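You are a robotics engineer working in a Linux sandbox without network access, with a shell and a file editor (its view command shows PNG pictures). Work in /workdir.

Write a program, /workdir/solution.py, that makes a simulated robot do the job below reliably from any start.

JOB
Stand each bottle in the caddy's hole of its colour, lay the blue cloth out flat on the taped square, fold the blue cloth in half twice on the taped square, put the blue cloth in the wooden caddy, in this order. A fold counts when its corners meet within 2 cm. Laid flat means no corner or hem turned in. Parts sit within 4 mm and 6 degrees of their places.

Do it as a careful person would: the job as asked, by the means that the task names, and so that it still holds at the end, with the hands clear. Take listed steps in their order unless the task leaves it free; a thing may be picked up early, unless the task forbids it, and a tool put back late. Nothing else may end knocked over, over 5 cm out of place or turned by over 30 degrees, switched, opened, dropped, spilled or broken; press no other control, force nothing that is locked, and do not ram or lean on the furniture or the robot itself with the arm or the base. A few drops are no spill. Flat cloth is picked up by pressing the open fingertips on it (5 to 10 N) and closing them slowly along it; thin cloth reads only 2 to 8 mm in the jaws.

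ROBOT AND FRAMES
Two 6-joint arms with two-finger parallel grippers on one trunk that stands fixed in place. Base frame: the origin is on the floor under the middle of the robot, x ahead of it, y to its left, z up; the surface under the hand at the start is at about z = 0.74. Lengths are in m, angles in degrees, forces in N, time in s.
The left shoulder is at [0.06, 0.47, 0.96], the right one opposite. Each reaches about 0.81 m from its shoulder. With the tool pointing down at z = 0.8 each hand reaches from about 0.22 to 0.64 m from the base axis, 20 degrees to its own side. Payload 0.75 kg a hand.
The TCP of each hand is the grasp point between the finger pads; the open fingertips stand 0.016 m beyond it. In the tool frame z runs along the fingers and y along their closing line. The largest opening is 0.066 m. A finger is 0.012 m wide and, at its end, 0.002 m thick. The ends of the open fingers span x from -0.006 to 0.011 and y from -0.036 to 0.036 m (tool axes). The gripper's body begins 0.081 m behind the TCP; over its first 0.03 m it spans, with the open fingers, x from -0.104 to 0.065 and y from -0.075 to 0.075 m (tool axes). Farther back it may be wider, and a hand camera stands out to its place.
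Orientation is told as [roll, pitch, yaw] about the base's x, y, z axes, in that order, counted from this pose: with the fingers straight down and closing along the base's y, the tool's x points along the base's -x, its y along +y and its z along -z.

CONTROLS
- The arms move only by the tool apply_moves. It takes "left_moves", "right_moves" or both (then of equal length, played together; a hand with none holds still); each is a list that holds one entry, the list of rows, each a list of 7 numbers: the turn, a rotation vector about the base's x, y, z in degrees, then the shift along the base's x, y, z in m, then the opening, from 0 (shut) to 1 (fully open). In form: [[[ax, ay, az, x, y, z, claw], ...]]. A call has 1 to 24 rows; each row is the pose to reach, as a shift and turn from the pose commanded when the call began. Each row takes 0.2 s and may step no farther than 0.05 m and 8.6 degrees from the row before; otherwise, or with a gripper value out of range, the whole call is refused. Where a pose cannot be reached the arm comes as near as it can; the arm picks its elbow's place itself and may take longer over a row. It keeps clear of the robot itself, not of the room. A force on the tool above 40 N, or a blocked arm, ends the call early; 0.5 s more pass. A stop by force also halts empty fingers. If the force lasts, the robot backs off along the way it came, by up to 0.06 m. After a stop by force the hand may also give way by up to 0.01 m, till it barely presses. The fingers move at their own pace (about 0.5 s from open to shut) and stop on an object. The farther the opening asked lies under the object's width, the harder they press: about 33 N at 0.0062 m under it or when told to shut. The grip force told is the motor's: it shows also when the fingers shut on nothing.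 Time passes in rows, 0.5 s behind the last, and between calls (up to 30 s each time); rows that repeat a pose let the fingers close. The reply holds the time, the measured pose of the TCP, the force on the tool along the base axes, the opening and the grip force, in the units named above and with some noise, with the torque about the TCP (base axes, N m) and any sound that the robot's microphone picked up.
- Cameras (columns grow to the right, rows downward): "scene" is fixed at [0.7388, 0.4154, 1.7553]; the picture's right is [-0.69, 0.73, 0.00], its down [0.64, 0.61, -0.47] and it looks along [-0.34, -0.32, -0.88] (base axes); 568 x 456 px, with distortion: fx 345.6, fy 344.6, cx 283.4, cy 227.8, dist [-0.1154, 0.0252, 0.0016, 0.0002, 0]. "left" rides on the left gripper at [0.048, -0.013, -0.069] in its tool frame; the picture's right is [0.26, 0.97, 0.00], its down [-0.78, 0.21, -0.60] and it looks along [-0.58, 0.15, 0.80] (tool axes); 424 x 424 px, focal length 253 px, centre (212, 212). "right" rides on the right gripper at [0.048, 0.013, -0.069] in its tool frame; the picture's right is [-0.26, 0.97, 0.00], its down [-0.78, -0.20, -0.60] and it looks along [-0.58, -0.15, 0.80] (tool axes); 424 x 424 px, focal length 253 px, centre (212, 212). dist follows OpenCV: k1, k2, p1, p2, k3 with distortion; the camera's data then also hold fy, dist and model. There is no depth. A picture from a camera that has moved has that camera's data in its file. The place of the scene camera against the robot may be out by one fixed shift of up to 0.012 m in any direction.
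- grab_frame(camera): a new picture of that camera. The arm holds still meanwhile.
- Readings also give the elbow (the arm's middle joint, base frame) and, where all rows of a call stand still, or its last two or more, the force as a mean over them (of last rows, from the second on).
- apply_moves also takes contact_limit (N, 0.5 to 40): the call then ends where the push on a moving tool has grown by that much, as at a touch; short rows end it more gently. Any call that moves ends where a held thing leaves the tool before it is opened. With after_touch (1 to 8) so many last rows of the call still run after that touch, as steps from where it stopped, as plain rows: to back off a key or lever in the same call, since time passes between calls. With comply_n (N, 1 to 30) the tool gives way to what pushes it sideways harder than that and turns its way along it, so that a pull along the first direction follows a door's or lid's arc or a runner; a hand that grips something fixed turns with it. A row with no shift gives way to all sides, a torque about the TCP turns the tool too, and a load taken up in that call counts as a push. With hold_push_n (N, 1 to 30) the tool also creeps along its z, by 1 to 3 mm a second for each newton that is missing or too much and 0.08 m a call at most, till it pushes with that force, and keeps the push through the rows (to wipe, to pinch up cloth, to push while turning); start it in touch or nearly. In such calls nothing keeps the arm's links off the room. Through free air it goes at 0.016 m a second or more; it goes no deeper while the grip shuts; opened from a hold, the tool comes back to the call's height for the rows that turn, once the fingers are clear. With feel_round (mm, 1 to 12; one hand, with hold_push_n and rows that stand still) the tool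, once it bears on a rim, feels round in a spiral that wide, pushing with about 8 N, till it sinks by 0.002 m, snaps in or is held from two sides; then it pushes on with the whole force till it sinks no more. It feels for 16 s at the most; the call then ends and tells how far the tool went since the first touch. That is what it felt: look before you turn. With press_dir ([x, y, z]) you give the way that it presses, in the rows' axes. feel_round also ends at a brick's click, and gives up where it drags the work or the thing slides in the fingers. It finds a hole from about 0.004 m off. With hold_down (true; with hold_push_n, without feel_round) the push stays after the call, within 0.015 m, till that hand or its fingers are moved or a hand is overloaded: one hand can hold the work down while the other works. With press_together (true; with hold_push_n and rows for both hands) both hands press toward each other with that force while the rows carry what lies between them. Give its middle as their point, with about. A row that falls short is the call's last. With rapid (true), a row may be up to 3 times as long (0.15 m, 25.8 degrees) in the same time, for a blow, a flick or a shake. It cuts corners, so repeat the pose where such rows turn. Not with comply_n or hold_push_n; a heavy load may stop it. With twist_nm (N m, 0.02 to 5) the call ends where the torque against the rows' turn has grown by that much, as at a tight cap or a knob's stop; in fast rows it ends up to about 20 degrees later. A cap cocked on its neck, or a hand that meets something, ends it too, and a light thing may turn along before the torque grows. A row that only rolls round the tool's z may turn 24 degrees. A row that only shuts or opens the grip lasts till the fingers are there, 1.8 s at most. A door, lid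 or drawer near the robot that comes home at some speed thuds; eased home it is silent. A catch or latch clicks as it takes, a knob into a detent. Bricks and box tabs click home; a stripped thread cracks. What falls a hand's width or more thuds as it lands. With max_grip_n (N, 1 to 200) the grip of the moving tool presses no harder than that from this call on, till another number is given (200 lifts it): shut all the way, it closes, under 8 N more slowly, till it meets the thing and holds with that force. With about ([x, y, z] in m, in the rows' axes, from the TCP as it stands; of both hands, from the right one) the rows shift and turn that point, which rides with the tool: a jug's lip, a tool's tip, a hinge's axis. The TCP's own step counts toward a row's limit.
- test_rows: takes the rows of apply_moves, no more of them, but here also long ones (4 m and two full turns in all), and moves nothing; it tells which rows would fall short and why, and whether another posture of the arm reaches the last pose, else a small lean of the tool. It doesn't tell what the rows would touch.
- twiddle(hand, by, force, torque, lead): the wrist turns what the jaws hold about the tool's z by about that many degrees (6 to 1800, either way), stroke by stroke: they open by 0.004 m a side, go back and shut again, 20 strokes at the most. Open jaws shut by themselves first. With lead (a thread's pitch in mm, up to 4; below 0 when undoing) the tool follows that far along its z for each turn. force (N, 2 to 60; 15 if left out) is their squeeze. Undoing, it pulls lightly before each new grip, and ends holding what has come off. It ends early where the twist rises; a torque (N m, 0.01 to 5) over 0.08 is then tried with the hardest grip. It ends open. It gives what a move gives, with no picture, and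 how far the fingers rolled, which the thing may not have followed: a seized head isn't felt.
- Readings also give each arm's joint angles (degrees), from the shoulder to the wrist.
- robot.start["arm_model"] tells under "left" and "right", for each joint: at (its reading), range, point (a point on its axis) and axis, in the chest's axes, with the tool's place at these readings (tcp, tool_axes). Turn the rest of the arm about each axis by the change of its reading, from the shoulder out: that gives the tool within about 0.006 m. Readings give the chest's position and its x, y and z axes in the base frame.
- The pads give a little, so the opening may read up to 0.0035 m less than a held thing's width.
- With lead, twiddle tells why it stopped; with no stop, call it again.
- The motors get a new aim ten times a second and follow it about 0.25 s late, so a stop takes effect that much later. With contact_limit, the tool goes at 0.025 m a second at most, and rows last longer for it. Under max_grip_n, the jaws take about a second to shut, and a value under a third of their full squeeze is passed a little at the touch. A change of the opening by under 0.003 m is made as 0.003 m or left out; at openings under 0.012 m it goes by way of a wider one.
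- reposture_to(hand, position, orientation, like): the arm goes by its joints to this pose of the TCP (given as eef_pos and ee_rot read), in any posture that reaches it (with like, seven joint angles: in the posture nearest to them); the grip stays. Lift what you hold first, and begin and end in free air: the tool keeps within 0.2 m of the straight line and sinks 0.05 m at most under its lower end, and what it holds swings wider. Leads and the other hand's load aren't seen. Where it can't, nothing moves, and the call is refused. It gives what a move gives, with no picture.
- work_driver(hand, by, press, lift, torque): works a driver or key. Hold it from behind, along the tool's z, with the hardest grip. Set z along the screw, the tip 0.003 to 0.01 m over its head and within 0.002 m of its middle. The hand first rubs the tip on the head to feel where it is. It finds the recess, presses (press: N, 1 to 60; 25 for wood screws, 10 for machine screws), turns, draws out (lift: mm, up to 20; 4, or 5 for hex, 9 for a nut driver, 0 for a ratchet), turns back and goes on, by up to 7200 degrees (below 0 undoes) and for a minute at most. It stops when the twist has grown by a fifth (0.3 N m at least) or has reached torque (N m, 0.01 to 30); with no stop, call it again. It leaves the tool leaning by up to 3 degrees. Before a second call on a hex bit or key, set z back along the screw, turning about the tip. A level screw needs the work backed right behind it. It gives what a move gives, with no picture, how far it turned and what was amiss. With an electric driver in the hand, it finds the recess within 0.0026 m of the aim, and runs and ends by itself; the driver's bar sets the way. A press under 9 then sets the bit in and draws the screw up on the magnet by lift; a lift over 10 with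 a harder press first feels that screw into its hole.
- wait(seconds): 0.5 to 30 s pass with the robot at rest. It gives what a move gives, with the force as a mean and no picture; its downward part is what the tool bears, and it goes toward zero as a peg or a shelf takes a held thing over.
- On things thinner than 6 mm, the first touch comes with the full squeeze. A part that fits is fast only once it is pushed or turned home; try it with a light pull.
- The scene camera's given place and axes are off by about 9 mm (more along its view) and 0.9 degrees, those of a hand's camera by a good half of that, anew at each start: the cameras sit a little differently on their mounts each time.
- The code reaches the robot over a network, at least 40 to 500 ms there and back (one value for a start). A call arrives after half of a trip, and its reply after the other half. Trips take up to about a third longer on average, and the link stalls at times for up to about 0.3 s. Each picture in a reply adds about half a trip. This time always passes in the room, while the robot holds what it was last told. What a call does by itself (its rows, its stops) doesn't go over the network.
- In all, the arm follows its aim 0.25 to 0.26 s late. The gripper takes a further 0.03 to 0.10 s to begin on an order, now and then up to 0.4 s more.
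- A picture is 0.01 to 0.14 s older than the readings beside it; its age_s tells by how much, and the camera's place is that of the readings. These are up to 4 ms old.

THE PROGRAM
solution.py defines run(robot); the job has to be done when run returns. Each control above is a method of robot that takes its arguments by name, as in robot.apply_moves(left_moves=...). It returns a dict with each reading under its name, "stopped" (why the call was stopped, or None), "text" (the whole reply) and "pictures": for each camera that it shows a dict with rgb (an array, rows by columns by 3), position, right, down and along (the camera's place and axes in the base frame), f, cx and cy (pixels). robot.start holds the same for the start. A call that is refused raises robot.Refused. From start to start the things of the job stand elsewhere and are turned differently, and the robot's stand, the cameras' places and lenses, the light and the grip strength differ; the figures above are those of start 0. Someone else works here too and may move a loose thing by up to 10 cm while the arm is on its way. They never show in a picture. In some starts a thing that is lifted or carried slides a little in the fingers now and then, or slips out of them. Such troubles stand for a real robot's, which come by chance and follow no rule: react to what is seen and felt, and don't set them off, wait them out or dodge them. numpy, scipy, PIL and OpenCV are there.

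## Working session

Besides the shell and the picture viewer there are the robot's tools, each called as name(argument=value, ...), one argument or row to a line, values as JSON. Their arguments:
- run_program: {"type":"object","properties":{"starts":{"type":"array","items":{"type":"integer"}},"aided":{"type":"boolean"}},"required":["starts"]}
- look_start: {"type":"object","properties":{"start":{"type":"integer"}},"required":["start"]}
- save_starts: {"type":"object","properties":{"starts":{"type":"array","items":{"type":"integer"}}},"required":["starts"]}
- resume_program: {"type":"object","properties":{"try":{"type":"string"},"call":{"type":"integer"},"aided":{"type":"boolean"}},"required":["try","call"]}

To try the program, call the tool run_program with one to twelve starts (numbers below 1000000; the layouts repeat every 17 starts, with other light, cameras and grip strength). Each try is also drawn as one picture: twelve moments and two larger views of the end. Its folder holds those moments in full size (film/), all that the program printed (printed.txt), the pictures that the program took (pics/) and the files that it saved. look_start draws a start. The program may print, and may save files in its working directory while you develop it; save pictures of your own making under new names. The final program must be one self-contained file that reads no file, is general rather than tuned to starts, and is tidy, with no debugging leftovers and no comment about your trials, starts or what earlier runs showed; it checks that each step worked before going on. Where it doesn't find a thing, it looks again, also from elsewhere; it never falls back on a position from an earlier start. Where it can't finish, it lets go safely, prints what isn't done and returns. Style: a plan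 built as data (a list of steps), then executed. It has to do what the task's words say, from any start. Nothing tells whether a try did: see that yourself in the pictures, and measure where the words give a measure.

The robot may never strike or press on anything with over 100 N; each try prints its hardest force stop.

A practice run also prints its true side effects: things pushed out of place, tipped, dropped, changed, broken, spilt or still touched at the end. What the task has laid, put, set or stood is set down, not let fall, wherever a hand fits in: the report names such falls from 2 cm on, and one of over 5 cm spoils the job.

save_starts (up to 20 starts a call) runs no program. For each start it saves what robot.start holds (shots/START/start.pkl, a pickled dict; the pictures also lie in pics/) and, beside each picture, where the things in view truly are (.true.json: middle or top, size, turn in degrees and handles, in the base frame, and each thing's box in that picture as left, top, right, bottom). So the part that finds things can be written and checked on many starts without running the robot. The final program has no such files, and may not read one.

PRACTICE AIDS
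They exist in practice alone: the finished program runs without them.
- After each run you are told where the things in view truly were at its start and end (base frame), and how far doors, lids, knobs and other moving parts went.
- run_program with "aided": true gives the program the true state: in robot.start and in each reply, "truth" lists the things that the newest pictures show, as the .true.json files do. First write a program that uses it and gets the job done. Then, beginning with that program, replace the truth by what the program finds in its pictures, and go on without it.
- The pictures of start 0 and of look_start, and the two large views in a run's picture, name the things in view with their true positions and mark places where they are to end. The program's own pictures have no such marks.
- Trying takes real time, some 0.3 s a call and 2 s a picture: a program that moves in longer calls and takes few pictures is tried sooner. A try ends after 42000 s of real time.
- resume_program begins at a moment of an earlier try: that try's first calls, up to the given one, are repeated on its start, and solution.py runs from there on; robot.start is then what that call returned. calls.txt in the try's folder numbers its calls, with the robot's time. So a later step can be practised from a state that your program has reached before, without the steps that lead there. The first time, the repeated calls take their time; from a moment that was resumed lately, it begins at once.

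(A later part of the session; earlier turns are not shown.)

```bash
cd /workdir/dev; cat m5*.py
```

```text
# ---------------------------------------------------------------- handling the cloth

TUNE = dict(bite=0.028, tip_bite=0.035, fold_bite=0.024, fold_wipe=0.03, fold2_shift=0.0, stow="spine", stow_bite=0.028, stow_wipe=0.0, stroke=0.004)
HOVER, HANG = 0.09, 0.37
INSET, PRESS, LAYER = 0.016, 7.0, 0.002
AHEAD, NOWHERE = np.array([1.0, 0.0]), np.zeros(2)
NEAR_EDGE = -0.19
# Where the left hand goes to look for the cloth, and the right hand likewise: place and heading.
SEARCH = (((-0.05, 0.3), 0), ((-0.05, 0.12), -30), ((-0.08, 0.5), 40))


def overlooking(hand):
    return to([-0.08, SIDE[hand] * 0.21, TABLE + 0.35], tool(-SIDE[hand] * 90, 10), 1.0)


class Pinch:
    """A way to take the cloth's edge: one fingertip on the table beside it, the other bite inside it."""

    def __init__(self, arm, edge, outward, bite, sense, lean, layers=1, vertex=None):
        self.arm, self.hand, self.edge, self.outward, self.bite = arm, arm.name, edge, outward, bite
        self.sense, self.lean, self.layers, self.vertex = sense, lean, layers, vertex
        self.opening, self.yaw = min(JAW, bite + 0.02), heading(outward) - 90 * sense
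        self.R = exp_rot(np.cross(UP, [*outward, 0]) * np.radians(1 + layers)) @ tool(self.yaw, lean)
        # Where the hand stood before and after it shut.
        self.start = self.grip = None

    @property
    def place(self):
        return self.edge + self.outward * (self.opening / 2 - self.bite)

    @cached_property
    def shape(self):
        return hand_shape(at(self.place), self.R, self.opening)

    @property
    def awkwardness(self):
        return abs(self.lean) / 20 + max(0.0, abs(wrap(self.yaw - self.arm.facing(self.place))) - 100) / 40

    def facing(self, way, lean=0.0):
        """The hand's axes with the held edge turned to lead the given way."""
        return tool(heading(way) - 90 * self.sense, lean)


def easiest(pinches):
    if not pinches:
        raise Trouble("the cloth is out of reach")
    return min(pinches, key=lambda pinch: pinch.awkwardness)


class Cloth:
    """Both hands' work on the cloth."""

    def __init__(self, rig, bottles):
        self.rig, self.bottles, self.arms = rig, bottles, rig.arms
        self.chance = np.random.default_rng(0)
        self.seen, self.seen_at = None, None
        self.spreads, self.strokes, self.near_misses, self.flat_sides = 0, 0, 0, CLOTH

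    # Looking.

    def outline(self):
        """The cloth on and around the square, seen anew if a hand has moved since."""
        if self.seen_at != self.rig.moves:
            self.rig.move(leg(**{hand: overlooking(hand) for hand in HANDS}), leg(rows=2, left=to(), right=to()))
            self.seen, self.seen_at = Outline([self.rig.look(hand) for hand in HANDS]), self.rig.moves
            report_cloth(self.seen)  #dev
        return self.seen

    def find(self):
        """The cloth wherever it lies."""
        heap = Outline([self.rig.look("scene")], (0.05, 0.0), 0.65)
        for place, yaw in SEARCH:
            if heap.area > HEAP_AREA:
                break
            self.rig.move(leg(**{h: to(at(np.array(place) * [1, SIDE[h]], 0.35), tool(SIDE[h] * yaw), 1.0) for h in HANDS}),
                          leg(left=to(), right=to()))
            heap = max((Outline([self.rig.look(h)], (0.05, 0.0), 0.65) for h in HANDS), key=lambda found: found.area)
        if heap.area < HEAP_AREA:
            raise Trouble("the blue cloth is not to be seen")
        return heap

    def aim_anew(self, pinch):
        """Corrects a pinch by a look from close above."""
        near = Outline([self.rig.look(pinch.hand)], pinch.place, 0.16)
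        if pinch.vertex is not None:
            shifts = [v.place - pinch.vertex.place for v in near.vertices if v.outward @ pinch.vertex.outward > 0.8]
            shift = min(shifts, key=np.linalg.norm, default=np.ones(2))
            if np.linalg.norm(shift) < 0.018:
                pinch.edge = pinch.edge + shift
                say("   vertex shift", pinch.hand, np.round(shift * 1000, 1))  #dev
                return
        steps = np.arange(0.025, -0.025, -0.001)
        inside = [step for step in steps if near.found and near.depth(pinch.edge + step * pinch.outward) > 0]
        say("   edge shift", pinch.hand, inside[:1])  #dev
        if not inside or inside[0] == steps[0]:
            raise Trouble("the cloth's edge is not where it was")
        pinch.edge = pinch.edge + inside[0] * pinch.outward

    # Pinching.

    def pinches(self, hand, edge, outward, bite, senses=(1, -1), **more):
        """The pinches at an edge that the arm can make clear of the caddy and its bottles."""
        options = [Pinch(self.arms[hand], edge, outward, bite, sense, lean, **more)
                   for sense, lean in product(senses, (0, 8, 16, 24, 32, -8, -16))]
        return [pinch for pinch in options if pinch.place[0] > NEAR_EDGE and self.is_clear(pinch.shape)
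                and all(pinch.arm.reaches(at(pinch.place, height), pinch.R) for height in (0, 0.04))]

    def is_clear(self, shape):
        caddy, low = self.bottles.caddy, shape[shape[:, 2] < TABLE + RIM + 0.008, :2]
        return self.bottles.clearance(shape) > 0.012 and not (caddy.covers(low, 0.008) & ~caddy.in_tray(low, -0.008)).any()

    def holds(self, hand):
        return self.arms[hand].claw < 0.01 and self.arms[hand].opening > 0.0004

    def take(self, *pinches, look=True):
        """Presses the open fingertips down, shuts them slowly and lifts a little."""
        rig, hands = self.rig, [pinch.hand for pinch in pinches]

        def at_height(height):
            floors = {p: p.layers * LAYER / 2 + CADDY_FLOOR * self.bottles.caddy.in_tray(p.place) for p in pinches}
            return {p.hand: to(at(p.place, floors[p] + height), p.R, p.opening / JAW) for p in pinches}

        if look:
            rig.move(leg(**{p.hand: to(at(p.place, HOVER), p.R, 1.0) for p in pinches}), leg(**{h: to() for h in hands}))
            for pinch in pinches:
                self.aim_anew(pinch)
        rig.move(leg(0.03, **at_height(0.02)), leg(0.01, **at_height(0.007)))
        rig.settle(hands, 0.003)
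        rig.move(leg(**at_height(0.0)), free=False)
        push = rig.press(hands, PRESS)
        for pinch in pinches:
            pinch.start = pinch.arm.pose()[0][:2]
            rig.look(pinch.hand, "down")  #dev
        for rows in (6, 2, 1):
            with suppress(Stopped):
                rig.move(leg(rows=rows, **{h: to(claw=0.0, press=push[h] + 1) for h in hands}),
                         leg(rows=2, **{h: to(press=push[h]) for h in hands}), free=False, max_grip_n=200)
                break
        for pinch in pinches:
            pinch.grip = pinch.arm.pose()[0][:2]
            say("   shut", pinch.hand, "lean", pinch.lean, "off", np.round((pinch.start - pinch.place) * 1000, 1), "slid out", round((pinch.grip - pinch.start) @ pinch.outward * 1000, 1), "F", pinch.arm.force)  #dev
        rig.move(leg(0.012, rows=2, **{pinch.hand: to(at(pinch.grip, 0.028)) for pinch in pinches}))
        for pinch in pinches:  #dev
            rig.look(pinch.hand, "up"); report_hold(pinch)  #dev
        self.check_holds(hands)

    def check_holds(self, hands):
        if not all(self.holds(hand) for hand in hands):
            raise Trouble("the cloth is not in the fingers")

    def release(self, hands, way=NOWHERE, wipe=0.0, opening=0.046, lift=HOVER):
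        """Opens the hands with their trailing fingers at rest, strokes on by wipe, and lifts them off."""
        def opened(advance, rise=0.0):
            goals = {}
            for hand in hands:
                p, R = self.arms[hand].aim
                p = p + np.r_[way, 0] * (opening / 2 + advance)
                slope = abs(self.arms[hand].eased(p, R)[2, 1])
                goals[hand] = to(p + (rise + slope * opening / 2) * UP, claw=opening / JAW)
            return goals

        self.rig.move(leg(rows=3, **opened(0.0)), leg(0.012, rows=2, **opened(wipe)), leg(0.025, **opened(wipe, lift)), free=False)

    def heap_on_square(self, hand):
        """Carries the cloth that hangs from one hand to the square, and draws it out there."""
        mirror = [1, SIDE[hand]]
        self.rig.move(leg(0.03, **{hand: to(at(self.arms[hand].aim[0], 0.3))}), leg(**{OTHER[hand]: resting(OTHER[hand])}),
                      leg(**{hand: to(at(np.array([-0.1, -0.05]) * mirror, 0.27), tool(-45 * SIDE[hand]))}),
                      leg(0.035, **{hand: to(at(np.array([0.03, 0.05]) * mirror, 0.05))}),
                      leg(0.03, **{hand: to(at(np.array([0.07, 0.08]) * mirror, 0.02))}))
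        self.release([hand])

    def set_free(self):
        """Lays down what the hands still hold, and lifts them off."""
        holding = [hand for hand in HANDS if self.holds(hand)]
        places = {hand: self.arms[hand].aim[0] for hand in HANDS}
        empty = {h: to(at(places[h], max(0.14, places[h][2] - TABLE)), claw=1.0) for h in HANDS if h not in holding}
        if empty:
            self.rig.move(leg(rows=2, **{h: to(claw=max(self.arms[h].claw, 0.5)) for h in empty}), leg(0.03, **empty))
        if len(holding) == 1 and (places[holding[0]][2] > TABLE + 0.15 or (np.abs(places[holding[0]][:2]) > SQUARE_HALF).any()):
            self.heap_on_square(holding[0])
        elif holding:
            middle = np.mean([places[h][:2] for h in holding], 0)
            shift = np.clip(middle, -0.12, 0.12) - middle
            self.rig.move(leg(0.03, **{h: to(at(places[h][:2] + shift, 0.012)) for h in holding}), free=False)
            self.release(holding)

    # Bringing it to the square.

    def middle_pinch(self, heap):
        """A pinch with both fingertips on the cloth, as near its middle as may be."""
        spots = [spot for spot in grid(heap.centre, 0.16, 0.02) if heap.depth(spot) > 0.012]
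        for spot in sorted(spots, key=lambda spot: dist(spot, heap.centre)):
            hand = HANDS[int(spot[1] < 0)]
            ways = [along(self.arms[hand].facing(spot) + 90 + turn) for turn in (0, -45, 45)]
            options = [pinch for way in ways for pinch in self.pinches(hand, spot + 0.013 * way, way, 0.046, [1], layers=2)]
            if options:
                return easiest(options)
        raise Trouble("the cloth is out of reach")

    def fetch(self):
        """Takes the cloth by its middle and lays it on the square."""
        pinch = self.middle_pinch(self.find())
        for height in (0.22, 0.14):
            hand = pinch.hand
            self.rig.move(leg(**{hand: to(at(pinch.place, height), pinch.R, 1.0), OTHER[hand]: resting(OTHER[hand])}), leg(**{hand: to()}))
            heap = Outline([self.rig.look(hand)], pinch.place, 0.22)
            if not heap.found:
                raise Trouble("the cloth is not where it was")
            pinch = self.middle_pinch(heap)
        say("FETCH", pinch.hand, pinch.place)  #dev
        self.rig.move(leg(**{pinch.hand: to(at(pinch.place, HOVER), pinch.R, 1.0)}))
        self.take(pinch, look=False)
        self.heap_on_square(pinch.hand)

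    # Opening it up.

    def trail(self, pinch):
        """Lets the cloth hang from one hand and draws it out across the square; the other hand then looks."""
        hand, other, side = pinch.hand, OTHER[pinch.hand], SIDE[pinch.hand]
        start, end = np.array([-0.18, -0.14 * side]), np.array([0.11, 0.17 * side])
        way = unit(end - start)
        R = tool(heading(way) - 90 * side)
        self.rig.move(leg(**{hand: to(at((pinch.grip + start) / 2, 0.25)), other: resting(other)}),
                      leg(**{hand: to(at(start, HANG), R)}), leg(rows=3, **{hand: to()}),
                      leg(0.035, **{hand: to(at(end - 0.11 * way, 0.04))}), leg(0.03, **{hand: to(at(end, 0.02))}))
        self.check_holds([hand])
        self.rig.move(leg(**{other: overlooking(other)}), leg(**{other: to()}))
        outline = Outline([self.rig.look(other)])
        SPY.log[-1]["tag"] = "trail"; report_hold(pinch)  #dev
        return outline

    def tip_pinches(self, hand, vertex):
        """The pinches at a pointed place, each with how little it is liked."""
        return [(pinch.awkwardness + abs(turn) / 25 + 1.5 * (pinch.sense != SIDE[hand]), pinch) for turn in (0, -25, 25)
                for pinch in self.pinches(hand, vertex.place, along(heading(vertex.outward) + turn), TUNE["tip_bite"], vertex=vertex)]

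    def first_hold(self, outline):
        options = [(min(vertex.unlike_corner, 6.0) + cost / 2 + self.chance.random(), pinch)
                   for vertex in sorted(outline.vertices, key=lambda v: v.unlike_corner)[:5]
                   for hand in HANDS for cost, pinch in self.tip_pinches(hand, vertex)]
        return min(options, key=lambda option: option[0], default=(0, None))[1]

    def second_hold(self, holder, outline):
        """Where the free hand takes the trailing cloth, and how long the trail is."""
        p, R = holder.pose()
        length = np.linalg.norm(outline.points - p[:2], axis=1).max() if outline.found else 0.0
        options = []
        for vertex in outline.vertices:
            span, flaw = dist(vertex.place, p[:2]), min(vertex.unlike_corner, 4.0) / 2
            dislike = flaw + 60 * (length - span)
            if length > 0.29:
                dislike = min(dislike + 1.5, 2 * flaw + 60 * max(0.0, span - 0.265) + 100 * max(0.0, 0.21 - span))
            if dislike < 6:
                options += [(dislike + cost / 3, pinch) for cost, pinch in self.tip_pinches(OTHER[holder.name], vertex)
                            if cdist(pinch.shape, hand_shape(p, R)).min() > 0.035]
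        if not options:
            raise Trouble("the trailing cloth shows no tip to take")
        return min(options, key=lambda option: option[0])[1], length

    def open_up(self, held):
        """Passes the cloth from hand to hand by its lowest tip till both hold it far apart, and lays it out."""
        say("OPEN UP", held.hand, np.round(held.edge, 3), round(held.vertex.unlike_corner, 1))  #dev
        self.rig.move(leg(**{OTHER[held.hand]: resting(OTHER[held.hand])}))
        self.take(held)
        for passes in range(4):
            second, length = self.second_hold(held.arm, self.trail(held))
            say("TRAIL", round(length, 3), (np.round(second.edge, 3), round(dist(second.edge, held.arm.pose()[0][:2]), 3), round(second.vertex.angle), round(second.vertex.unlike_corner, 1)))  #dev
            self.take(second)
            if length > 0.24 or passes == 3:
                break
            self.release([held.hand])
            held = second
        self.lay_out(AHEAD, dict.fromkeys(HANDS, tool(0)), 0.11, 0.36)
        self.release(HANDS)

    def lay_out(self, way, axes, end, widest):
        """Lets the cloth hang taut between both hands and draws it out on the square, the given way."""
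        rig = self.rig
        left, right = (self.arms[h].pose()[0][:2] for h in HANDS)
        width, turn = dist(left, right) - 0.01, wrap(heading(left - right) - 90)

        def pair(middle, height, share=0.0):
            return {h: to(at(middle + SIDE[h] * width / 2 * along(90 + share * turn), height), None if share else axes[h]) for h in HANDS}

        start = -0.21 * way
        halfway = {h: (*goal[:1], between((*self.arms[h].aim, 0, 0), (goal[0], axes[h], 0, 0), [0.5])[0][1], *goal[2:])
                   for h, goal in pair((left + right) / 4 + 0.3 * start, 0.24, 0.5).items()}
        rig.move(leg(0.03, **pair((left + right) / 2, 0.14, 1.0)), leg(**halfway), leg(**pair(0.6 * start, 0.3)), leg(**pair(start, 0.28)))
        while width < widest:
            self.check_holds(HANDS)
            width += 0.012
            rig.move(leg(rows=2, **pair(start, 0.28)), free=False)
            reached = dist(*(self.arms[h].pose()[0] for h in HANDS))
            say("   stretch", round(width, 3), round(reached, 3), [self.arms[h].force.tolist() for h in HANDS], [self.arms[h].opening for h in HANDS])  #dev
            if reached < width - 0.009:
                width = reached - 0.001
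                break
        self.check_holds(HANDS)
        rig.look("scene", "hang")  #dev
        rig.move(leg(rows=2, **pair(start, 0.28)), leg(0.03, **pair((end - 0.07) * way, 0.04)),
                 leg(0.02, **pair((end - 0.01) * way, 0.015)), leg(0.01, **pair(end * way, 0.005)), free=False)
        show(rig, "laid"); [rig.look(h, "laid") for h in HANDS]  #dev

    def hem_pinches(self, left, right, outward, bite):
        """The best two pinches for the hem between two corners, with how little they are liked; or None."""
        options = []
        for hand, corner, other in (("left", left, right), ("right", right, left)):
            inward = unit(other.place - corner.place)
            sense = 1 if wrap(heading(outward) - heading(inward)) > 0 else -1
            options.append(self.pinches(hand, corner.place + INSET * inward, outward, bite, [sense], vertex=corner))
        pairs = [(sum(abs(pinch.lean - 16) / 30 for pinch in pair), pair) for pair in product(*options)
                 if cdist(pair[0].shape, pair[1].shape).min() > 0.045]
        return min(pairs, key=lambda option: option[0], default=None)

    def best_hem(self, outline):
        """The two pinches for the likeliest hem that the hands can take, or None."""
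        options = []
        for doubt, first, second in sorted(outline.hems(), key=lambda hem: hem[0])[:6]:
            outward = along(heading(second.place - first.place) - 90)
            best = self.hem_pinches(*sorted((first, second), key=lambda vertex: -vertex.place[1]), outward, TUNE["bite"])
            say("  hem", round(doubt, 1), np.round(first.place, 3), np.round(second.place, 3), best and (round(best[0], 1), [p.lean for p in best[1]]))  #dev
            if best:
                options.append((doubt + best[0] / 2 + (1 + self.spreads) * self.chance.random(), best[1]))
        return min(options, key=lambda option: option[0], default=(0, None))[1]

    def spread(self, pair):
        """Takes the cloth by the ends of one hem and lays it out."""
        say("SPREAD", [np.round(p.edge, 3) for p in pair])  #dev
        self.take(*pair)
        way = AHEAD * pair[0].sense
        self.lay_out(way, {pinch.hand: pinch.facing(way, 16) for pinch in pair}, CLOTH.mean() / 2 - pair[0].bite - 0.012 * way[0], 0.245)
        self.release(HANDS, way, 0.03)

    def stroke(self, corner, outward):
        """Strokes a curled corner outward with the shut fingertips, just clear of the flat cloth."""
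        pinch = easiest([pinch for hand in HANDS for pinch in self.pinches(hand, corner, outward, 0.01)])
        hand, R, start = pinch.hand, tool(pinch.yaw, pinch.lean), corner - 0.07 * outward
        say("STROKE", hand, corner)  #dev
        self.rig.move(leg(**{hand: to(at(start, HOVER), R, 1.0), OTHER[hand]: resting(OTHER[hand])}), leg(**{hand: to()}))
        self.rig.look(hand, "before")  #dev
        self.rig.move(leg(0.03, **{hand: to(at(start, 0.025), claw=0.05)}), leg(0.008, **{hand: to(at(start, 0.012))}))
        self.rig.settle([hand], 0.004, 0.001)
        self.rig.move(leg(0.004, **{hand: to(at(start, TUNE["stroke"]))}), leg(0.012, **{hand: to(at(corner + 0.005 * outward, TUNE["stroke"]))}), free=False)
        show(self.rig, "stroked", hand); self.rig.look(hand, "stroked")  #dev
        self.rig.move(leg(0.025, **{hand: to(at(corner + 0.005 * outward, HOVER), claw=1.0)}))
        self.rig.look(hand, "after")  #dev

    def is_flat(self):
        outline, slack = self.outline(), 0.007 + 0.001 * min(self.near_misses, 4)
        flat = outline.found and outline.is_spread(slack) and outline.gaps.max() < 0.005 + slack and outline.is_on_square()
        if flat:
            self.flat_sides = outline.sides
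        return flat

    def flatten(self):
        """Does the next thing toward a cloth that lies flat on the square."""
        outline = self.outline()
        if outline.area < HEAP_AREA or np.abs(outline.centre).max() > SQUARE_HALF.min():
            return self.fetch()
        self.near_misses += outline.is_spread(0.015)
        if outline.is_spread(0.015) and outline.is_on_square() and 0.011 < outline.gaps.max() < 0.035 and self.strokes < 2:
            self.strokes += 1
            corner = outline.box[outline.gaps.argmax()]
            return self.stroke(corner, unit(corner - outline.centre))
        pair = self.spreads < 4 and outline.area > 0.42 * CLOTH.prod() and self.best_hem(outline)
        self.spreads, self.strokes = (self.spreads + 1 if pair else 0), 0
        if pair:
            return self.spread(pair)
        held = self.first_hold(outline)
        return self.open_up(held) if held else self.fetch()

    # Folding.

    def turn_over(self, pinches, targets):
        """Carries held edges in an arc to lie on the targets, and lets go."""
        hands, way = [pinch.hand for pinch in pinches], -unit(sum(pinch.outward for pinch in pinches))
        ends = {}
        for pinch, target in zip(pinches, targets):
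            dragged = pinch.opening / 2 + (pinch.grip - pinch.start) @ pinch.outward
            ends[pinch.hand] = target + pinch.outward * (dragged + pinch.bite - 0.004)
            say("   target", pinch.hand, np.round(target * 1000), "dragged", round(dragged * 1000), "end", np.round(ends[pinch.hand] * 1000))  #dev
        rise = np.mean([dist(pinch.grip, ends[pinch.hand]) for pinch in pinches]) / 2

        def station(share, height):
            return leg(0.025, **{p.hand: to(at(p.grip + share * (ends[p.hand] - p.grip), height)) for p in pinches})

        self.rig.move(station(0.2, 0.52 * rise), station(0.5, 0.85 * rise), station(0.75, 0.6 * rise))
        [self.rig.look(h, "arc") for h in hands]; say("   corners", cloth_mm())  #dev
        self.rig.move(station(0.96, 0.028), station(0.98, 0.02))
        self.check_holds(hands)
        self.rig.settle(hands, 0.003, 0.002)
        self.rig.move(leg(0.008, **{p.hand: to(at(ends[p.hand], 0.004 + 2 * p.layers * LAYER)) for p in pinches}), free=False)
        show(self.rig, "set", *hands); [self.rig.look(h, "set") for h in hands]; say("   corners", cloth_mm())  #dev
        self.release(hands, way, TUNE["fold_wipe"], pinches[0].opening)
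        [self.rig.look(h, "off") for h in hands]; say("   corners", cloth_mm())  #dev

    def fold_once(self):
        """Lays the far hem on the near one."""
        say("FOLD 1")  #dev
        near_right, far_right, far_left, near_left = self.outline().corners()
        best = self.hem_pinches(far_left, far_right, along(heading(far_left.place - far_right.place) - 90), TUNE["fold_bite"])
        if best is None:
            raise Trouble("the far corners are out of reach")
        self.take(*best[1])
        inward = INSET * unit(near_right.place - near_left.place)
        self.turn_over(best[1], (near_left.place + inward, near_right.place - inward))

    def is_folded(self, parts):
        outline = self.outline()
        return outline.found and (np.abs(outline.sides - self.flat_sides / parts) < 0.035).all() and outline.area > 0.75 * outline.sides.prod()

    def is_halved(self):
        return self.is_folded([2, 1])

    def fold_twice(self):
        """Lays the left end of the halved cloth on its right end."""
        say("FOLD 2")  #dev
        near_right, far_right, far_left, near_left = self.outline().corners()
        share = 0.5 - TUNE["fold2_shift"]
        edge, target = (near.place + share * (far.place - near.place) for near, far in ((near_left, far_left), (near_right, far_right)))
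        pinch = easiest(self.pinches("left", edge, unit(edge - target), TUNE["fold_bite"], [1], layers=2))
        self.rig.move(leg(right=resting("right")))
        self.take(pinch)
        self.turn_over([pinch], [target])

    def is_quartered(self):
        return self.is_folded([2, 2])

    # Putting it away.

    def stow(self):
        """Takes the folded cloth by one side and draws it into the caddy's tray."""
        say("STOW", TUNE["stow"])  #dev
        outline, caddy = self.outline(), self.bottles.caddy
        near_right, far_right, far_left, near_left = outline.box
        edge = {"spine": near_left + far_left, "open": near_right + far_right, "hems": near_left + near_right, "far": far_left + far_right, "corner": 2 * near_right}[TUNE["stow"]] / 2
        middle = outline.box.mean(0)
        pinch = easiest(self.pinches("right", edge, unit(edge - middle), TUNE["stow_bite"], layers=4))
        self.rig.move(leg(left=resting("left")))
        self.take(pinch)
        way = along(caddy.yaw + (45 if TUNE["stow"] == "corner" else 90) * pinch.sense)
        hang = 2 * dist(edge, middle) - pinch.bite
        R, end = pinch.facing(way, -5), caddy.tray + way * (hang - pinch.bite) / 2
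        start, height = end - (hang + 0.01) * way, hang + 0.08
        self.rig.move(leg(0.02, right=to(at((pinch.grip + middle) / 2, 0.6 * hang))), leg(0.025, right=to(at(middle + [0.03, 0], height))),
                      leg(0.03, right=to(at(caddy.tray + 0.19 * along(caddy.yaw + 80), height), R)),
                      leg(0.025, right=to(at(start, height))), leg(rows=3, right=to()))
        self.rig.look("scene", "hang"); self.rig.look("right", "hangr"); say("   corners", cloth_mm())  #dev
        self.check_holds(["right"])
        self.rig.move(leg(0.02, right=to(at(start, CADDY_FLOOR + hang + 0.015))),
                      leg(0.015, right=to(at(end - 0.02 * way, CADDY_FLOOR + 0.03))),
                      leg(0.01, right=to(at(end, CADDY_FLOOR + 0.012))), free=False)
        self.rig.look("right", "set"); say("   corners", cloth_mm())  #dev
        self.release(["right"], way, TUNE["stow_wipe"], 0.036, 0.14)

    def is_stowed(self):
        if self.seen_at == self.rig.moves and self.is_quartered() and self.outline().is_on_square():
            return False
        caddy = self.bottles.caddy
        self.rig.move(leg(right=to(at(caddy.tray, 0.2), tool(caddy.yaw), 1.0)), leg(rows=2, right=to()))
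        outline = Outline([self.rig.look("right")], caddy.tray, 0.2, CADDY_FLOOR + 4 * LAYER)
        SPY.log[-1]["tag"] = "end"; say("END", cloth_mm(), outline.found and (np.round(outline.sides, 3), np.round(outline.gaps, 3)))  #dev
        return outline.area > HEAP_AREA and caddy.in_tray(outline.points, 0.004).all()
```

```bash
cd /workdir/dev; cat r1.py r3.py r4.py rq.py q.sh m6*.py
```

```text
def ridge(self, hand, place, way, width, senses=(1, -1), layers=1, leans=(0, 8, 16, 24, -8, -16)):
    out = []
    for sense, lean in product(senses, leans):
        p = Pinch(self.arms[hand], place, way, width / 2, sense, lean, layers)
        p.opening, p.R = width, tool(p.yaw, lean)
        if self.is_clear(p.shape) and all(p.arm.reaches(at(p.place, h), p.R) for h in (0, 0.04)):
            out.append(p)
    return out

def tilted(R, way, degrees):
    return exp_rot(np.cross(UP, [*way, 0]) * np.radians(degrees)) @ R

def lay_down(self, pinches, way, end, length, floor=0.0, tilt=28, drag=0.03, via=None, gap=0.014, taut=0.004):
    """end: where the middle of the grips ends"""
    rig, hands = self.rig, [p.hand for p in pinches]
    middle = np.mean([p.grip for p in pinches], 0)
    across = along(heading(way) + 90)
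    turn = heading(way) - heading(sum(p.outward for p in pinches))
    def station(place, height, share):
        return {p.hand: to(at(place + ((p.grip - middle) @ along(heading(p.outward) + 90)) * (1 + (taut / 0.24)) * across, floor + height), tilted(tool(p.yaw + turn, p.lean), way, tilt * share)) for p in pinches}
    start = end - (length + drag) * way
    high = length + 0.02
    rig.move(leg(0.02, **station(middle, 0.6 * length, 0)), leg(0.02, **station(middle, high, 0)), *(via or []), leg(0.02, **station(start, high, 0)), leg(rows=3, **station(start, high, 0)))
    rig.look("scene", "hang"); rig.look(hands[0], "hangr"); say("   hang", cloth_mm(), spread_of())
    self.check_holds(hands)
    rig.move(leg(0.012, **station(start + 0.25 * (end - start), 0.85 * length, 0.2)), leg(0.015, **station(start + 0.75 * (end - start), 0.3 * length, 0.8)), leg(0.01, **station(end, 0.006 + LAYER * pinches[0].layers, 1)), free=False)
    rig.look(hands[0], "set"); say("   set", cloth_mm(), spread_of())
    out = unit(np.r_[way * np.sin(np.radians(tilt)), np.cos(np.radians(tilt))])
    P = {h: self.arms[h].aim[0] + gap / 2 * np.sin(np.radians(tilt)) * UP for h in hands}
    rig.move(leg(rows=2, **{h: to(P[h], claw=gap / JAW) for h in hands}), leg(**{h: to() for h in hands}), leg(0.01, **{h: to(P[h] + 0.03 * out + 0.01 * np.r_[way, 0]) for h in hands}), leg(0.03, **{h: to(P[h] + 0.04 * out + 0.07 * UP, claw=1.0) for h in hands}), free=False)
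    [rig.look(h, "off") for h in hands]; say("   off", cloth_mm(), spread_of())

def fold1(self, width=0.034, inset=0.02, end=(-0.13, 0.015)):
    o = self.outline(); nr, fr, fl, nl = o.box
    way, across = unit(nr + nl - fr - fl), unit(nl + fl - nr - fr)
    pl = [p for p in ridge(self, "left", (nl + fl) / 2 - inset * across, way, width, [-1], leans=(16,))][0]
    pr = [p for p in ridge(self, "right", (nr + fr) / 2 + inset * across, way, width, [1], leans=(16,))][0]
    say("FOLD 1", pl.yaw, pr.yaw, pl.place, pr.place)
    self.rig.move(leg(**{p.hand: to(at(p.place, HOVER), p.R, 1.0) for p in (pl, pr)}), leg(left=to(), right=to()))
    [self.rig.look(h, "hover") for h in HANDS]
    self.take(pl, pr, look=False)
    say("   up", cloth_mm())
    lay_down(self, [pl, pr], -AHEAD, np.array(end), o.sides[0] / 2 - width / 2)

def fold2(self, width=0.04, share=0.5):
    o = self.outline(); nr, fr, fl, nl = o.box
    way = unit(nr + fr - nl - fl)
    p = easiest(ridge(self, "right", (nr + nl) / 2 * (1 - share) + (fr + fl) / 2 * share, way, width, [-1], 2))
    say("FOLD 2", p.yaw, p.lean, p.place)
    self.rig.move(leg(right=to(at(p.place, HOVER), p.R, 1.0), left=resting("left")), leg(right=to()))
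    self.rig.look("right", "hover")
    self.take(p, look=False)
    say("   up", cloth_mm())
    lay_down(self, [p], np.array([0, -1.0]), np.array([0.0, -0.06]), o.sides[1] / 2 - width / 2)

def sweep(self, hand, edge, outward, bite, sense, lean, thick=0.0028, margin=0.007, most=14, follow=1.0):
    rig, arm = self.rig, self.arms[hand]
    p = Pinch(arm, edge, outward, bite, sense, lean, 2)
    p.opening = bite + margin
    def R(opening):
        return tilted(tool(p.yaw, lean), outward, min(most, np.degrees(np.arctan2(thick, opening))))
    p.R = R(p.opening)
    rig.move(leg(**{hand: to(at(p.place, HOVER), p.R, 1.0)}), leg(**{hand: to()}))
    self.aim_anew(p)
    goal = lambda h: {hand: to(at(p.place, thick / 2 + h), p.R, p.opening / JAW)}
    rig.move(leg(0.03, **goal(0.025)), leg(0.01, **goal(0.012)))
    rig.settle([hand], 0.002)
    rig.move(leg(0.006, **goal(0.0)), free=False)
    push = rig.press([hand], PRESS)[hand]
    p.start = arm.pose()[0][:2]
    rig.look(hand, "down"); show(rig, "down", hand)
    legs = [leg(**{hand: to(at(p.place - follow * outward * (p.opening - w) / 2, thick / 2), R(w), w / JAW, push)}) for w in np.linspace(p.opening, 0, 8)[1:]]
    for legs in (legs, legs[-1:], legs[-1:]):
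        with suppress(Stopped):
            rig.move(*legs, leg(rows=2, **{hand: to(press=push)}), free=False, max_grip_n=200)
            break
    p.grip = arm.pose()[0][:2]
    say("   shut", hand, "off", np.round((p.start - p.place) * 1000, 1), "slid out", round((p.grip - p.start) @ outward * 1000, 1), "F", arm.force, arm.opening)
    rig.look(hand, "shut"); say("   shut", cloth_mm())
    rig.move(leg(0.012, rows=2, **{hand: to(at(p.grip - 0.005 * outward, 0.03), tool(p.yaw, lean))}))
    rig.look(hand, "up"); report_hold(p)
    return p

def fold2e(self, bite=0.026, share=0.55, lean=24, hand="left", tilt=0, short=0.004, **more):
    rig = self.rig
    o = self.outline(); nr, fr, fl, nl = o.box
    edge, target = nl + share * (fl - nl), nr + share * (fr - nr)
    outward = unit(edge - target)
    say("FOLD 2", edge, target)
    other = OTHER[hand]
    rig.move(leg(**{other: resting(other)}))
    p = sweep(self, hand, edge, outward, bite, 1, lean, **more)
    end = target + outward * (bite - short)
    rise = dist(p.grip, end) / 2
    st = lambda s, h, t=0: leg(0.02, **{hand: to(at(p.grip + s * (end - p.grip), h), tilted(tool(p.yaw, lean), -outward, t))})
    rig.move(st(0.2, 0.55 * rise), st(0.5, 0.88 * rise), st(0.75, 0.62 * rise, tilt / 2))
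    rig.look(hand, "arc"); say("   arc", cloth_mm())
    rig.move(st(0.94, 0.035, tilt), st(0.96, 0.028, tilt))
    if hand == "left":
        rig.move(leg(right=to(at([0.1, -0.25], 0.28), tool(90))), leg(right=to(at([0.12, -0.14], 0.2), tool(165))), leg(right=to()))
        rig.look("right", "watch")
    rig.look(hand, "near"); say("   near", cloth_mm())
    rig.settle([hand], 0.003, 0.003)
    rig.move(leg(0.008, **{hand: to(at(end, 0.012))}), free=False)
    rig.look(hand, "set"); show(rig, "set", hand); say("   set", cloth_mm(), spread_of())
    if hand == "left": rig.look("right", "watch")
    self.release([hand], -outward, 0.0, 0.03)
    rig.look(hand, "off"); say("   off", cloth_mm(), spread_of())
    if hand == "left":
        rig.look("right", "watch")
        rig.move(leg(right=to(at([0.1, -0.25], 0.28), tool(90))))
def ridge_take(self, pinches, force=7.0):
    rig, hands = self.rig, [p.hand for p in pinches]
    goal = lambda h: {p.hand: to(at(p.place, 0.0014 + h), p.R, p.opening / JAW) for p in pinches}
    rig.move(leg(0.03, **goal(0.02)), leg(0.01, **goal(0.007)))
    rig.settle(hands, 0.0015)
    rig.move(leg(**goal(0.0)), free=False)
    push = rig.press(hands, force)
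    for p in pinches:
        p.start = p.arm.pose()[0][:2]; rig.look(p.hand, "down")
    for rows in (6, 2, 1):
        with suppress(Stopped):
            rig.move(leg(rows=rows, **{h: to(claw=0.0, press=push[h]) for h in hands}), leg(rows=2, **{h: to(press=push[h]) for h in hands}), free=False, max_grip_n=200)
            break
    for p in pinches:
        p.grip = p.arm.pose()[0][:2]
        say("   shut", p.hand, "off", np.round((p.start - p.place) * 1000, 1), "slid", np.round((p.grip - p.start) * 1000, 1), "F", p.arm.force, p.arm.opening)
    rig.move(leg(0.012, rows=2, **{p.hand: to(at(p.grip, 0.028)) for p in pinches}))
    for p in pinches:
        rig.look(p.hand, "up"); report_hold(p)

def fold1n(self, width=0.038, inset=0.02, theta=30, centre=(-0.03, 0.03), sign=1, tilt=20, run=0.19, gap=0.014):
    rig = self.rig
    o = self.outline(); nr, fr, fl, nl = o.box
    ahead, across = unit(fr + fl - nr - nl), unit(nl + fl - nr - fr)
    pl = ridge(self, "left", (nl + fl) / 2 - inset * across, ahead, width, [1], leans=(16,))[0]
    pr = ridge(self, "right", (nr + fr) / 2 + inset * across, ahead, width, [-1], leans=(16,))[0]
    say("FOLD 1", pl.yaw, pr.yaw, pl.place, pr.place)
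    rig.move(leg(**{p.hand: to(at(p.place, HOVER), p.R, 1.0) for p in (pl, pr)}), leg(left=to(), right=to()))
    [rig.look(h, "hover") for h in HANDS]
    ridge_take(self, [pl, pr])
    L = (o.sides[0] - width) / 2
    middle, span = (pl.grip + pr.grip) / 2, dist(pl.grip, pr.grip) + 0.004
    way = sign * along(-theta)
    def station(place, height, share=0.0, yaw=-theta):
        return {h: to(at(place + SIDE[h] * span / 2 * along(yaw + 90), height), tilted(tool(yaw - 90 * SIDE[h], 16), way, tilt * share)) for h in HANDS}
    end = np.array(centre) + way * (o.sides[0] / 4 - width / 2 + 0.004)
    start = end - run * way
    skew = heading(ahead)
    rig.move(leg(0.025, **station(middle, 0.6 * L, 0, skew)), leg(0.025, **station(middle, L + 0.03, 0, skew)), leg(0.025, **station(start, L + 0.025)), leg(rows=3, **station(start, L + 0.014)))
    rig.look("scene", "hang"); rig.look("left", "hangr"); say("   hang", cloth_mm(), spread_of()); show(rig, "hang")
    self.check_holds(HANDS)
    rig.move(leg(0.02, **station(end - (run - 0.09) * way, L - 0.016)), leg(0.015, **station(end - 0.05 * way, 0.68 * L, 0.3)), leg(0.018, **station(end - 0.018 * way, 0.3 * L, 0.8)), leg(0.012, **station(end, 0.008, 1)), free=False)
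    rig.look("left", "set"); say("   set", cloth_mm(), spread_of()); show(rig, "set")
    P = {h: self.arms[h].aim[0] + 0.002 * UP for h in HANDS}
    out = {h: -self.arms[h].pose()[1][:, 2] for h in HANDS}
    rig.move(leg(rows=2, **{h: to(P[h], claw=gap / JAW) for h in HANDS}), leg(left=to(), right=to()), leg(0.012, **{h: to(P[h] + 0.035 * out[h]) for h in HANDS}), leg(0.03, **{h: to(P[h] + 0.04 * out[h] + 0.07 * UP, claw=1.0) for h in HANDS}), free=False)
    [rig.look(h, "off") for h in HANDS]; say("   off", cloth_mm(), spread_of())

def loop_take(self, hand, edge, outward, sense, lean, bite=0.038, margin=0.008, thick=0.0021, force=7.0, rows=8, floor=0.0014):
    rig, arm = self.rig, self.arms[hand]
    p = Pinch(arm, edge, outward, bite, sense, lean, 2)
    p.opening = bite + margin
    R = lambda w: tilted(tool(p.yaw, lean), outward, np.degrees(np.arctan2(thick, max(w, 0.016))))
    p.R = R(p.opening)
    rig.move(leg(**{hand: to(at(p.place, HOVER), p.R, 1.0), OTHER[hand]: resting(OTHER[hand])}), leg(**{hand: to()}))
    self.aim_anew(p)
    goal = lambda h: {hand: to(at(p.place, floor + h), p.R, p.opening / JAW)}
    rig.move(leg(0.03, **goal(0.025)), leg(0.01, **goal(0.012)))
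    rig.settle([hand], 0.002)
    rig.move(leg(0.006, **goal(0.0)), free=False)
    push = rig.press([hand], force)[hand]
    p.start = arm.pose()[0][:2]
    rig.look(hand, "down"); say("   down", np.round((p.start - p.place) * 1000, 1), arm.force, cloth_mm())
    legs = [leg(**{hand: to(at(p.place - outward * (p.opening - w) / 2, floor), R(w), w / JAW, push)}) for w in np.linspace(p.opening, 0, rows + 1)[1:]]
    for legs in (legs, legs[-1:], legs[-1:]):
        with suppress(Stopped):
            rig.move(*legs, leg(rows=2, **{hand: to(press=push)}), free=False, max_grip_n=200)
            break
    p.grip = arm.pose()[0][:2]
    rig.look(hand, "shut"); say("   shut slid out", round((p.grip - p.start) @ outward * 1000, 1), "F", arm.force, arm.opening, cloth_mm())
    rig.move(leg(0.012, rows=2, **{hand: to(at(p.grip - 0.005 * outward, 0.03), tool(p.yaw, lean))}))
    rig.look(hand, "up"); report_hold(p)
    return p

def long_box(o):
    """near-right hem corner, near-right spine end, far-left spine end, far-left hem corner (spine toward far right)"""
    box = o.box
    k = int(np.argmin([b @ unit([1, 0.6]) + 0.3 * abs(b[1]) for b in box]))
    a = unit(max((box[1] - box[0], box[3] - box[0]), key=np.linalg.norm)); a = a * np.sign(a[1])
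    b = along(heading(a) - 90); c = box.mean(0)
    return c, a, b, np.sort(o.sides)

def fold2n(self, share=0.5, lean=16, tilt=0, short=0.004, wipe=0.045, wipe_h=0.007, wipe_press=0.0, watch=True, **more):
    rig, hand = self.rig, "left"
    o = self.outline(); c, a, b, (w, l) = long_box(o)
    edge, target = (c + s * a * l / 2 + (0.5 - share) * w * b for s in (1, -1))
    say("FOLD 2", edge, target, heading(a), w, l)
    p = loop_take(self, hand, edge, a, 1, lean, **more)
    end = target + a * (p.bite - short)
    rise = dist(p.grip, end) / 2
    st = lambda s, h, t=0: leg(0.022, **{hand: to(at(p.grip + s * (end - p.grip), h), tilted(tool(p.yaw, lean), -a, t))})
    rig.move(st(0.2, 0.6 * rise), st(0.5, 0.92 * rise), st(0.75, 0.7 * rise, tilt / 2), st(0.93, 0.042, tilt), st(0.97, 0.028, tilt))
    if watch:
        rig.move(leg(right=to(at([0.03, -0.2], 0.2), tool(135))), leg(right=to()))
        rig.look("right", "watch")
    rig.look(hand, "near"); say("   near", cloth_mm())
    rig.settle([hand], 0.003, 0.003)
    rig.move(leg(0.008, **{hand: to(at(end, 0.009))}), free=False)
    rig.look(hand, "set"); show(rig, "set", hand); say("   set", cloth_mm(), spread_of())
    if watch: rig.look("right", "watch")
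    opening = 0.03
    P = end - a * opening / 2
    up = np.sin(np.radians(tilt)) * opening / 2
    R = tool(p.yaw, lean)
    rig.move(leg(rows=3, **{hand: to(at(P, 0.010 + up), claw=opening / JAW)}), leg(rows=2, **{hand: to(at(P, wipe_h + 0.002), tilted(R, a, 6), press=wipe_press)}), free=False)
    if watch: rig.look("right", "watch"); say("   open", cloth_mm(), spread_of())
    rig.move(leg(0.008, **{hand: to(at(P - wipe * a, wipe_h + 0.002), press=wipe_press)}), free=False)
    show(rig, "wiped", hand)
    if watch: rig.look("right", "watch"); say("   wiped", cloth_mm(), spread_of())
    rig.move(leg(0.025, **{hand: to(at(P - wipe * a, HOVER), claw=1.0)}))
    rig.look(hand, "off"); say("   off", cloth_mm(), spread_of())
    if watch: rig.look("right", "watch")
def hang_and_lay(self, p, L, way, end, tilt=25, run=0.19, floor=0.0, gap=0.016, lean=None, hold_at=None):
    rig, hand = self.rig, p.hand
    lean = p.lean if lean is None else lean
    yaw = p.yaw + wrap(heading(way) - heading(p.outward), 180)
    def st(place, h, share=0.0):
        return {hand: to(at(place, floor + h), tilted(tool(yaw, lean), way, tilt * share))}
    start = end - run * way
    rig.move(leg(0.02, **{hand: to(at(p.grip, 0.6 * L))}))
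    rig.look(OTHER[hand], "watch"); say("   half", cloth_mm())
    rig.move(leg(0.02, **{hand: to(at(p.grip, L + 0.05))}), leg(0.025, **st(start, L + 0.04)), leg(rows=3, **st(start, L + 0.025)))
    rig.look("scene", "hang"); rig.look(OTHER[hand], "watch"); say("   hang", cloth_mm(), spread_of())
    self.check_holds([hand])
    rig.move(leg(0.02, **st(end - (run - 0.09) * way, L - 0.012)), leg(0.015, **st(end - 0.05 * way, 0.68 * L, 0.3)), leg(0.018, **st(end - 0.018 * way, 0.3 * L, 0.8)), leg(0.012, **st(end, 0.011, 1)), free=False)
    rig.look(OTHER[hand], "watch"); say("   set", cloth_mm(), spread_of())
    P, out = p.arm.aim[0] + 0.002 * UP, -p.arm.pose()[1][:, 2]
    rig.move(leg(rows=2, **{hand: to(P, claw=gap / JAW)}), leg(**{hand: to()}), leg(0.012, **{hand: to(P + 0.04 * out)}), leg(0.03, **{hand: to(P + 0.04 * out + 0.07 * UP, claw=1.0)}), free=False)
    rig.look(hand, "off"); say("   off", cloth_mm(), spread_of())

def twostep(self, w1=0.056, d1=0.02, w2=0.046, d2=0.068, lift1=0.02, open1=0.022, spine=-1, hand="right"):
    rig = self.rig
    o = self.outline(); c, a, b, (w, l) = long_box(o)
    b = b * spine   # toward the spine
    line = lambda d: c + b * (w / 2 - d)
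    p = easiest(ridge(self, hand, line(d1), a, w1, layers=2))
    say("TWOSTEP", p.yaw, p.lean, p.place)
    rig.move(leg(**{hand: to(at(p.place, HOVER), p.R, 1.0), OTHER[hand]: to(at([0.06, 0.2], 0.22), tool(-120), 1.0)}), leg(**{hand: to()}))
    rig.look(hand, "hover")
    ridge_take(self, [p])
    rig.look(OTHER[hand], "watch"); say("   first", cloth_mm())
    rig.move(leg(0.012, **{hand: to(at(p.grip, 0.008))}), leg(rows=2, **{hand: to(claw=open1 / JAW)}), leg(**{hand: to()}), leg(0.02, **{hand: to(at(p.grip, 0.06))}))
    rig.look(OTHER[hand], "watch"); say("   let go", cloth_mm())
    q = easiest(ridge(self, hand, line(d2), a, w2, [p.sense], layers=2))
    rig.move(leg(**{hand: to(at(q.place, 0.06), q.R, w2 / JAW)}))
    ridge_take(self, [q])
    rig.look(OTHER[hand], "watch"); say("   second", cloth_mm())
    hang_and_lay(self, q, l / 2 - 0.024, -a, c - 0.06 * a)
@harness
def run(robot):
    import glob
    for f in sorted(glob.glob(f"/workdir/tmp/queue/s{START}_*.py")):
        try:
            os.rename(f, "job.py")
        except OSError:
            continue
        break
    code = open("job.py").read()
    say("JOB", time.strftime("%H:%M:%S"), code.strip().replace("\n", " ; "))
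    exec(code, globals(), dict(robot=robot))
#!/bin/bash
# q.sh START FOLDER CALL 'code' : queue a job
f=/workdir/tmp/queue/s$1_$(date +%s%N).py
printf 'rig, bottles, cloth = resumed(robot, "%s", %s)\n%s\n' "$2" "$3" "$4" > $f
# ---------------------------------------------------------------- the plan

class Step(NamedTuple):
    """One part of the job. act is repeated till is_done sees its result; set_free tidies up after a mishap."""

    name: str
    is_done: Callable
    act: Callable
    set_free: Callable
    tries: int
    # Whether the step can only begin on what the one before it has left.
    builds_on_last: bool = False


def make_plan(rig):
    bottles = Bottles(rig)
    cloth = Cloth(rig, bottles)
    return [
        Step("find the taped square", rig.has_bearings, rig.get_bearings, rig.rest, 3),
        Step("stand each bottle in its hole", bottles.all_stand, bottles.stand_next, bottles.set_free, 20),
        Step("lay the cloth flat on the square", cloth.is_flat, cloth.flatten, cloth.set_free, TUNE.get("rounds", 40)),
        Step("fold the cloth in half", cloth.is_halved, cloth.fold_once, cloth.set_free, 8, True),
        Step("fold the cloth in half again", cloth.is_quartered, cloth.fold_twice, cloth.set_free, 8, True),
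        Step("put the cloth in the caddy", cloth.is_stowed, cloth.stow, cloth.set_free, 6, True),
        Step("take the hands clear", rig.is_resting, rig.rest, rig.rest, 2),
    ]


def execute(plan, mishaps):
    """Works through the plan, going back where an earlier result is lost; gives the steps left undone."""
    index, tries = 0, [0] * len(plan)
    while index < len(plan):
        step = plan[index]
        try:
            if step.is_done():
                say("DONE", step.name); SPY.save()  #dev
                index += 1
                continue
            if step.builds_on_last and not plan[index - 1].is_done():
                index -= 1
                continue
            if tries[index] < step.tries and not TUNE.get("late", bool)():
                step.act()
        except mishaps as mishap:
            print(f"{step.name}: {mishap}")
            say("MISHAP", step.name, mishap)  #dev
            for _ in range(3):
                with suppress(*mishaps):
                    step.set_free()
                    break
        tries[index] += 1
        if tries[index] > step.tries:
            break
    return plan[index:]


def run(robot):
    rig, mishaps = Rig(robot), (Trouble, robot.Refused)
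    undone = execute(make_plan(rig), mishaps)
    if undone:
        with suppress(*mishaps):
            rig.rest()
    print("Not done: " + "; ".join(step.name for step in undone) if undone else "All steps are done.")
```

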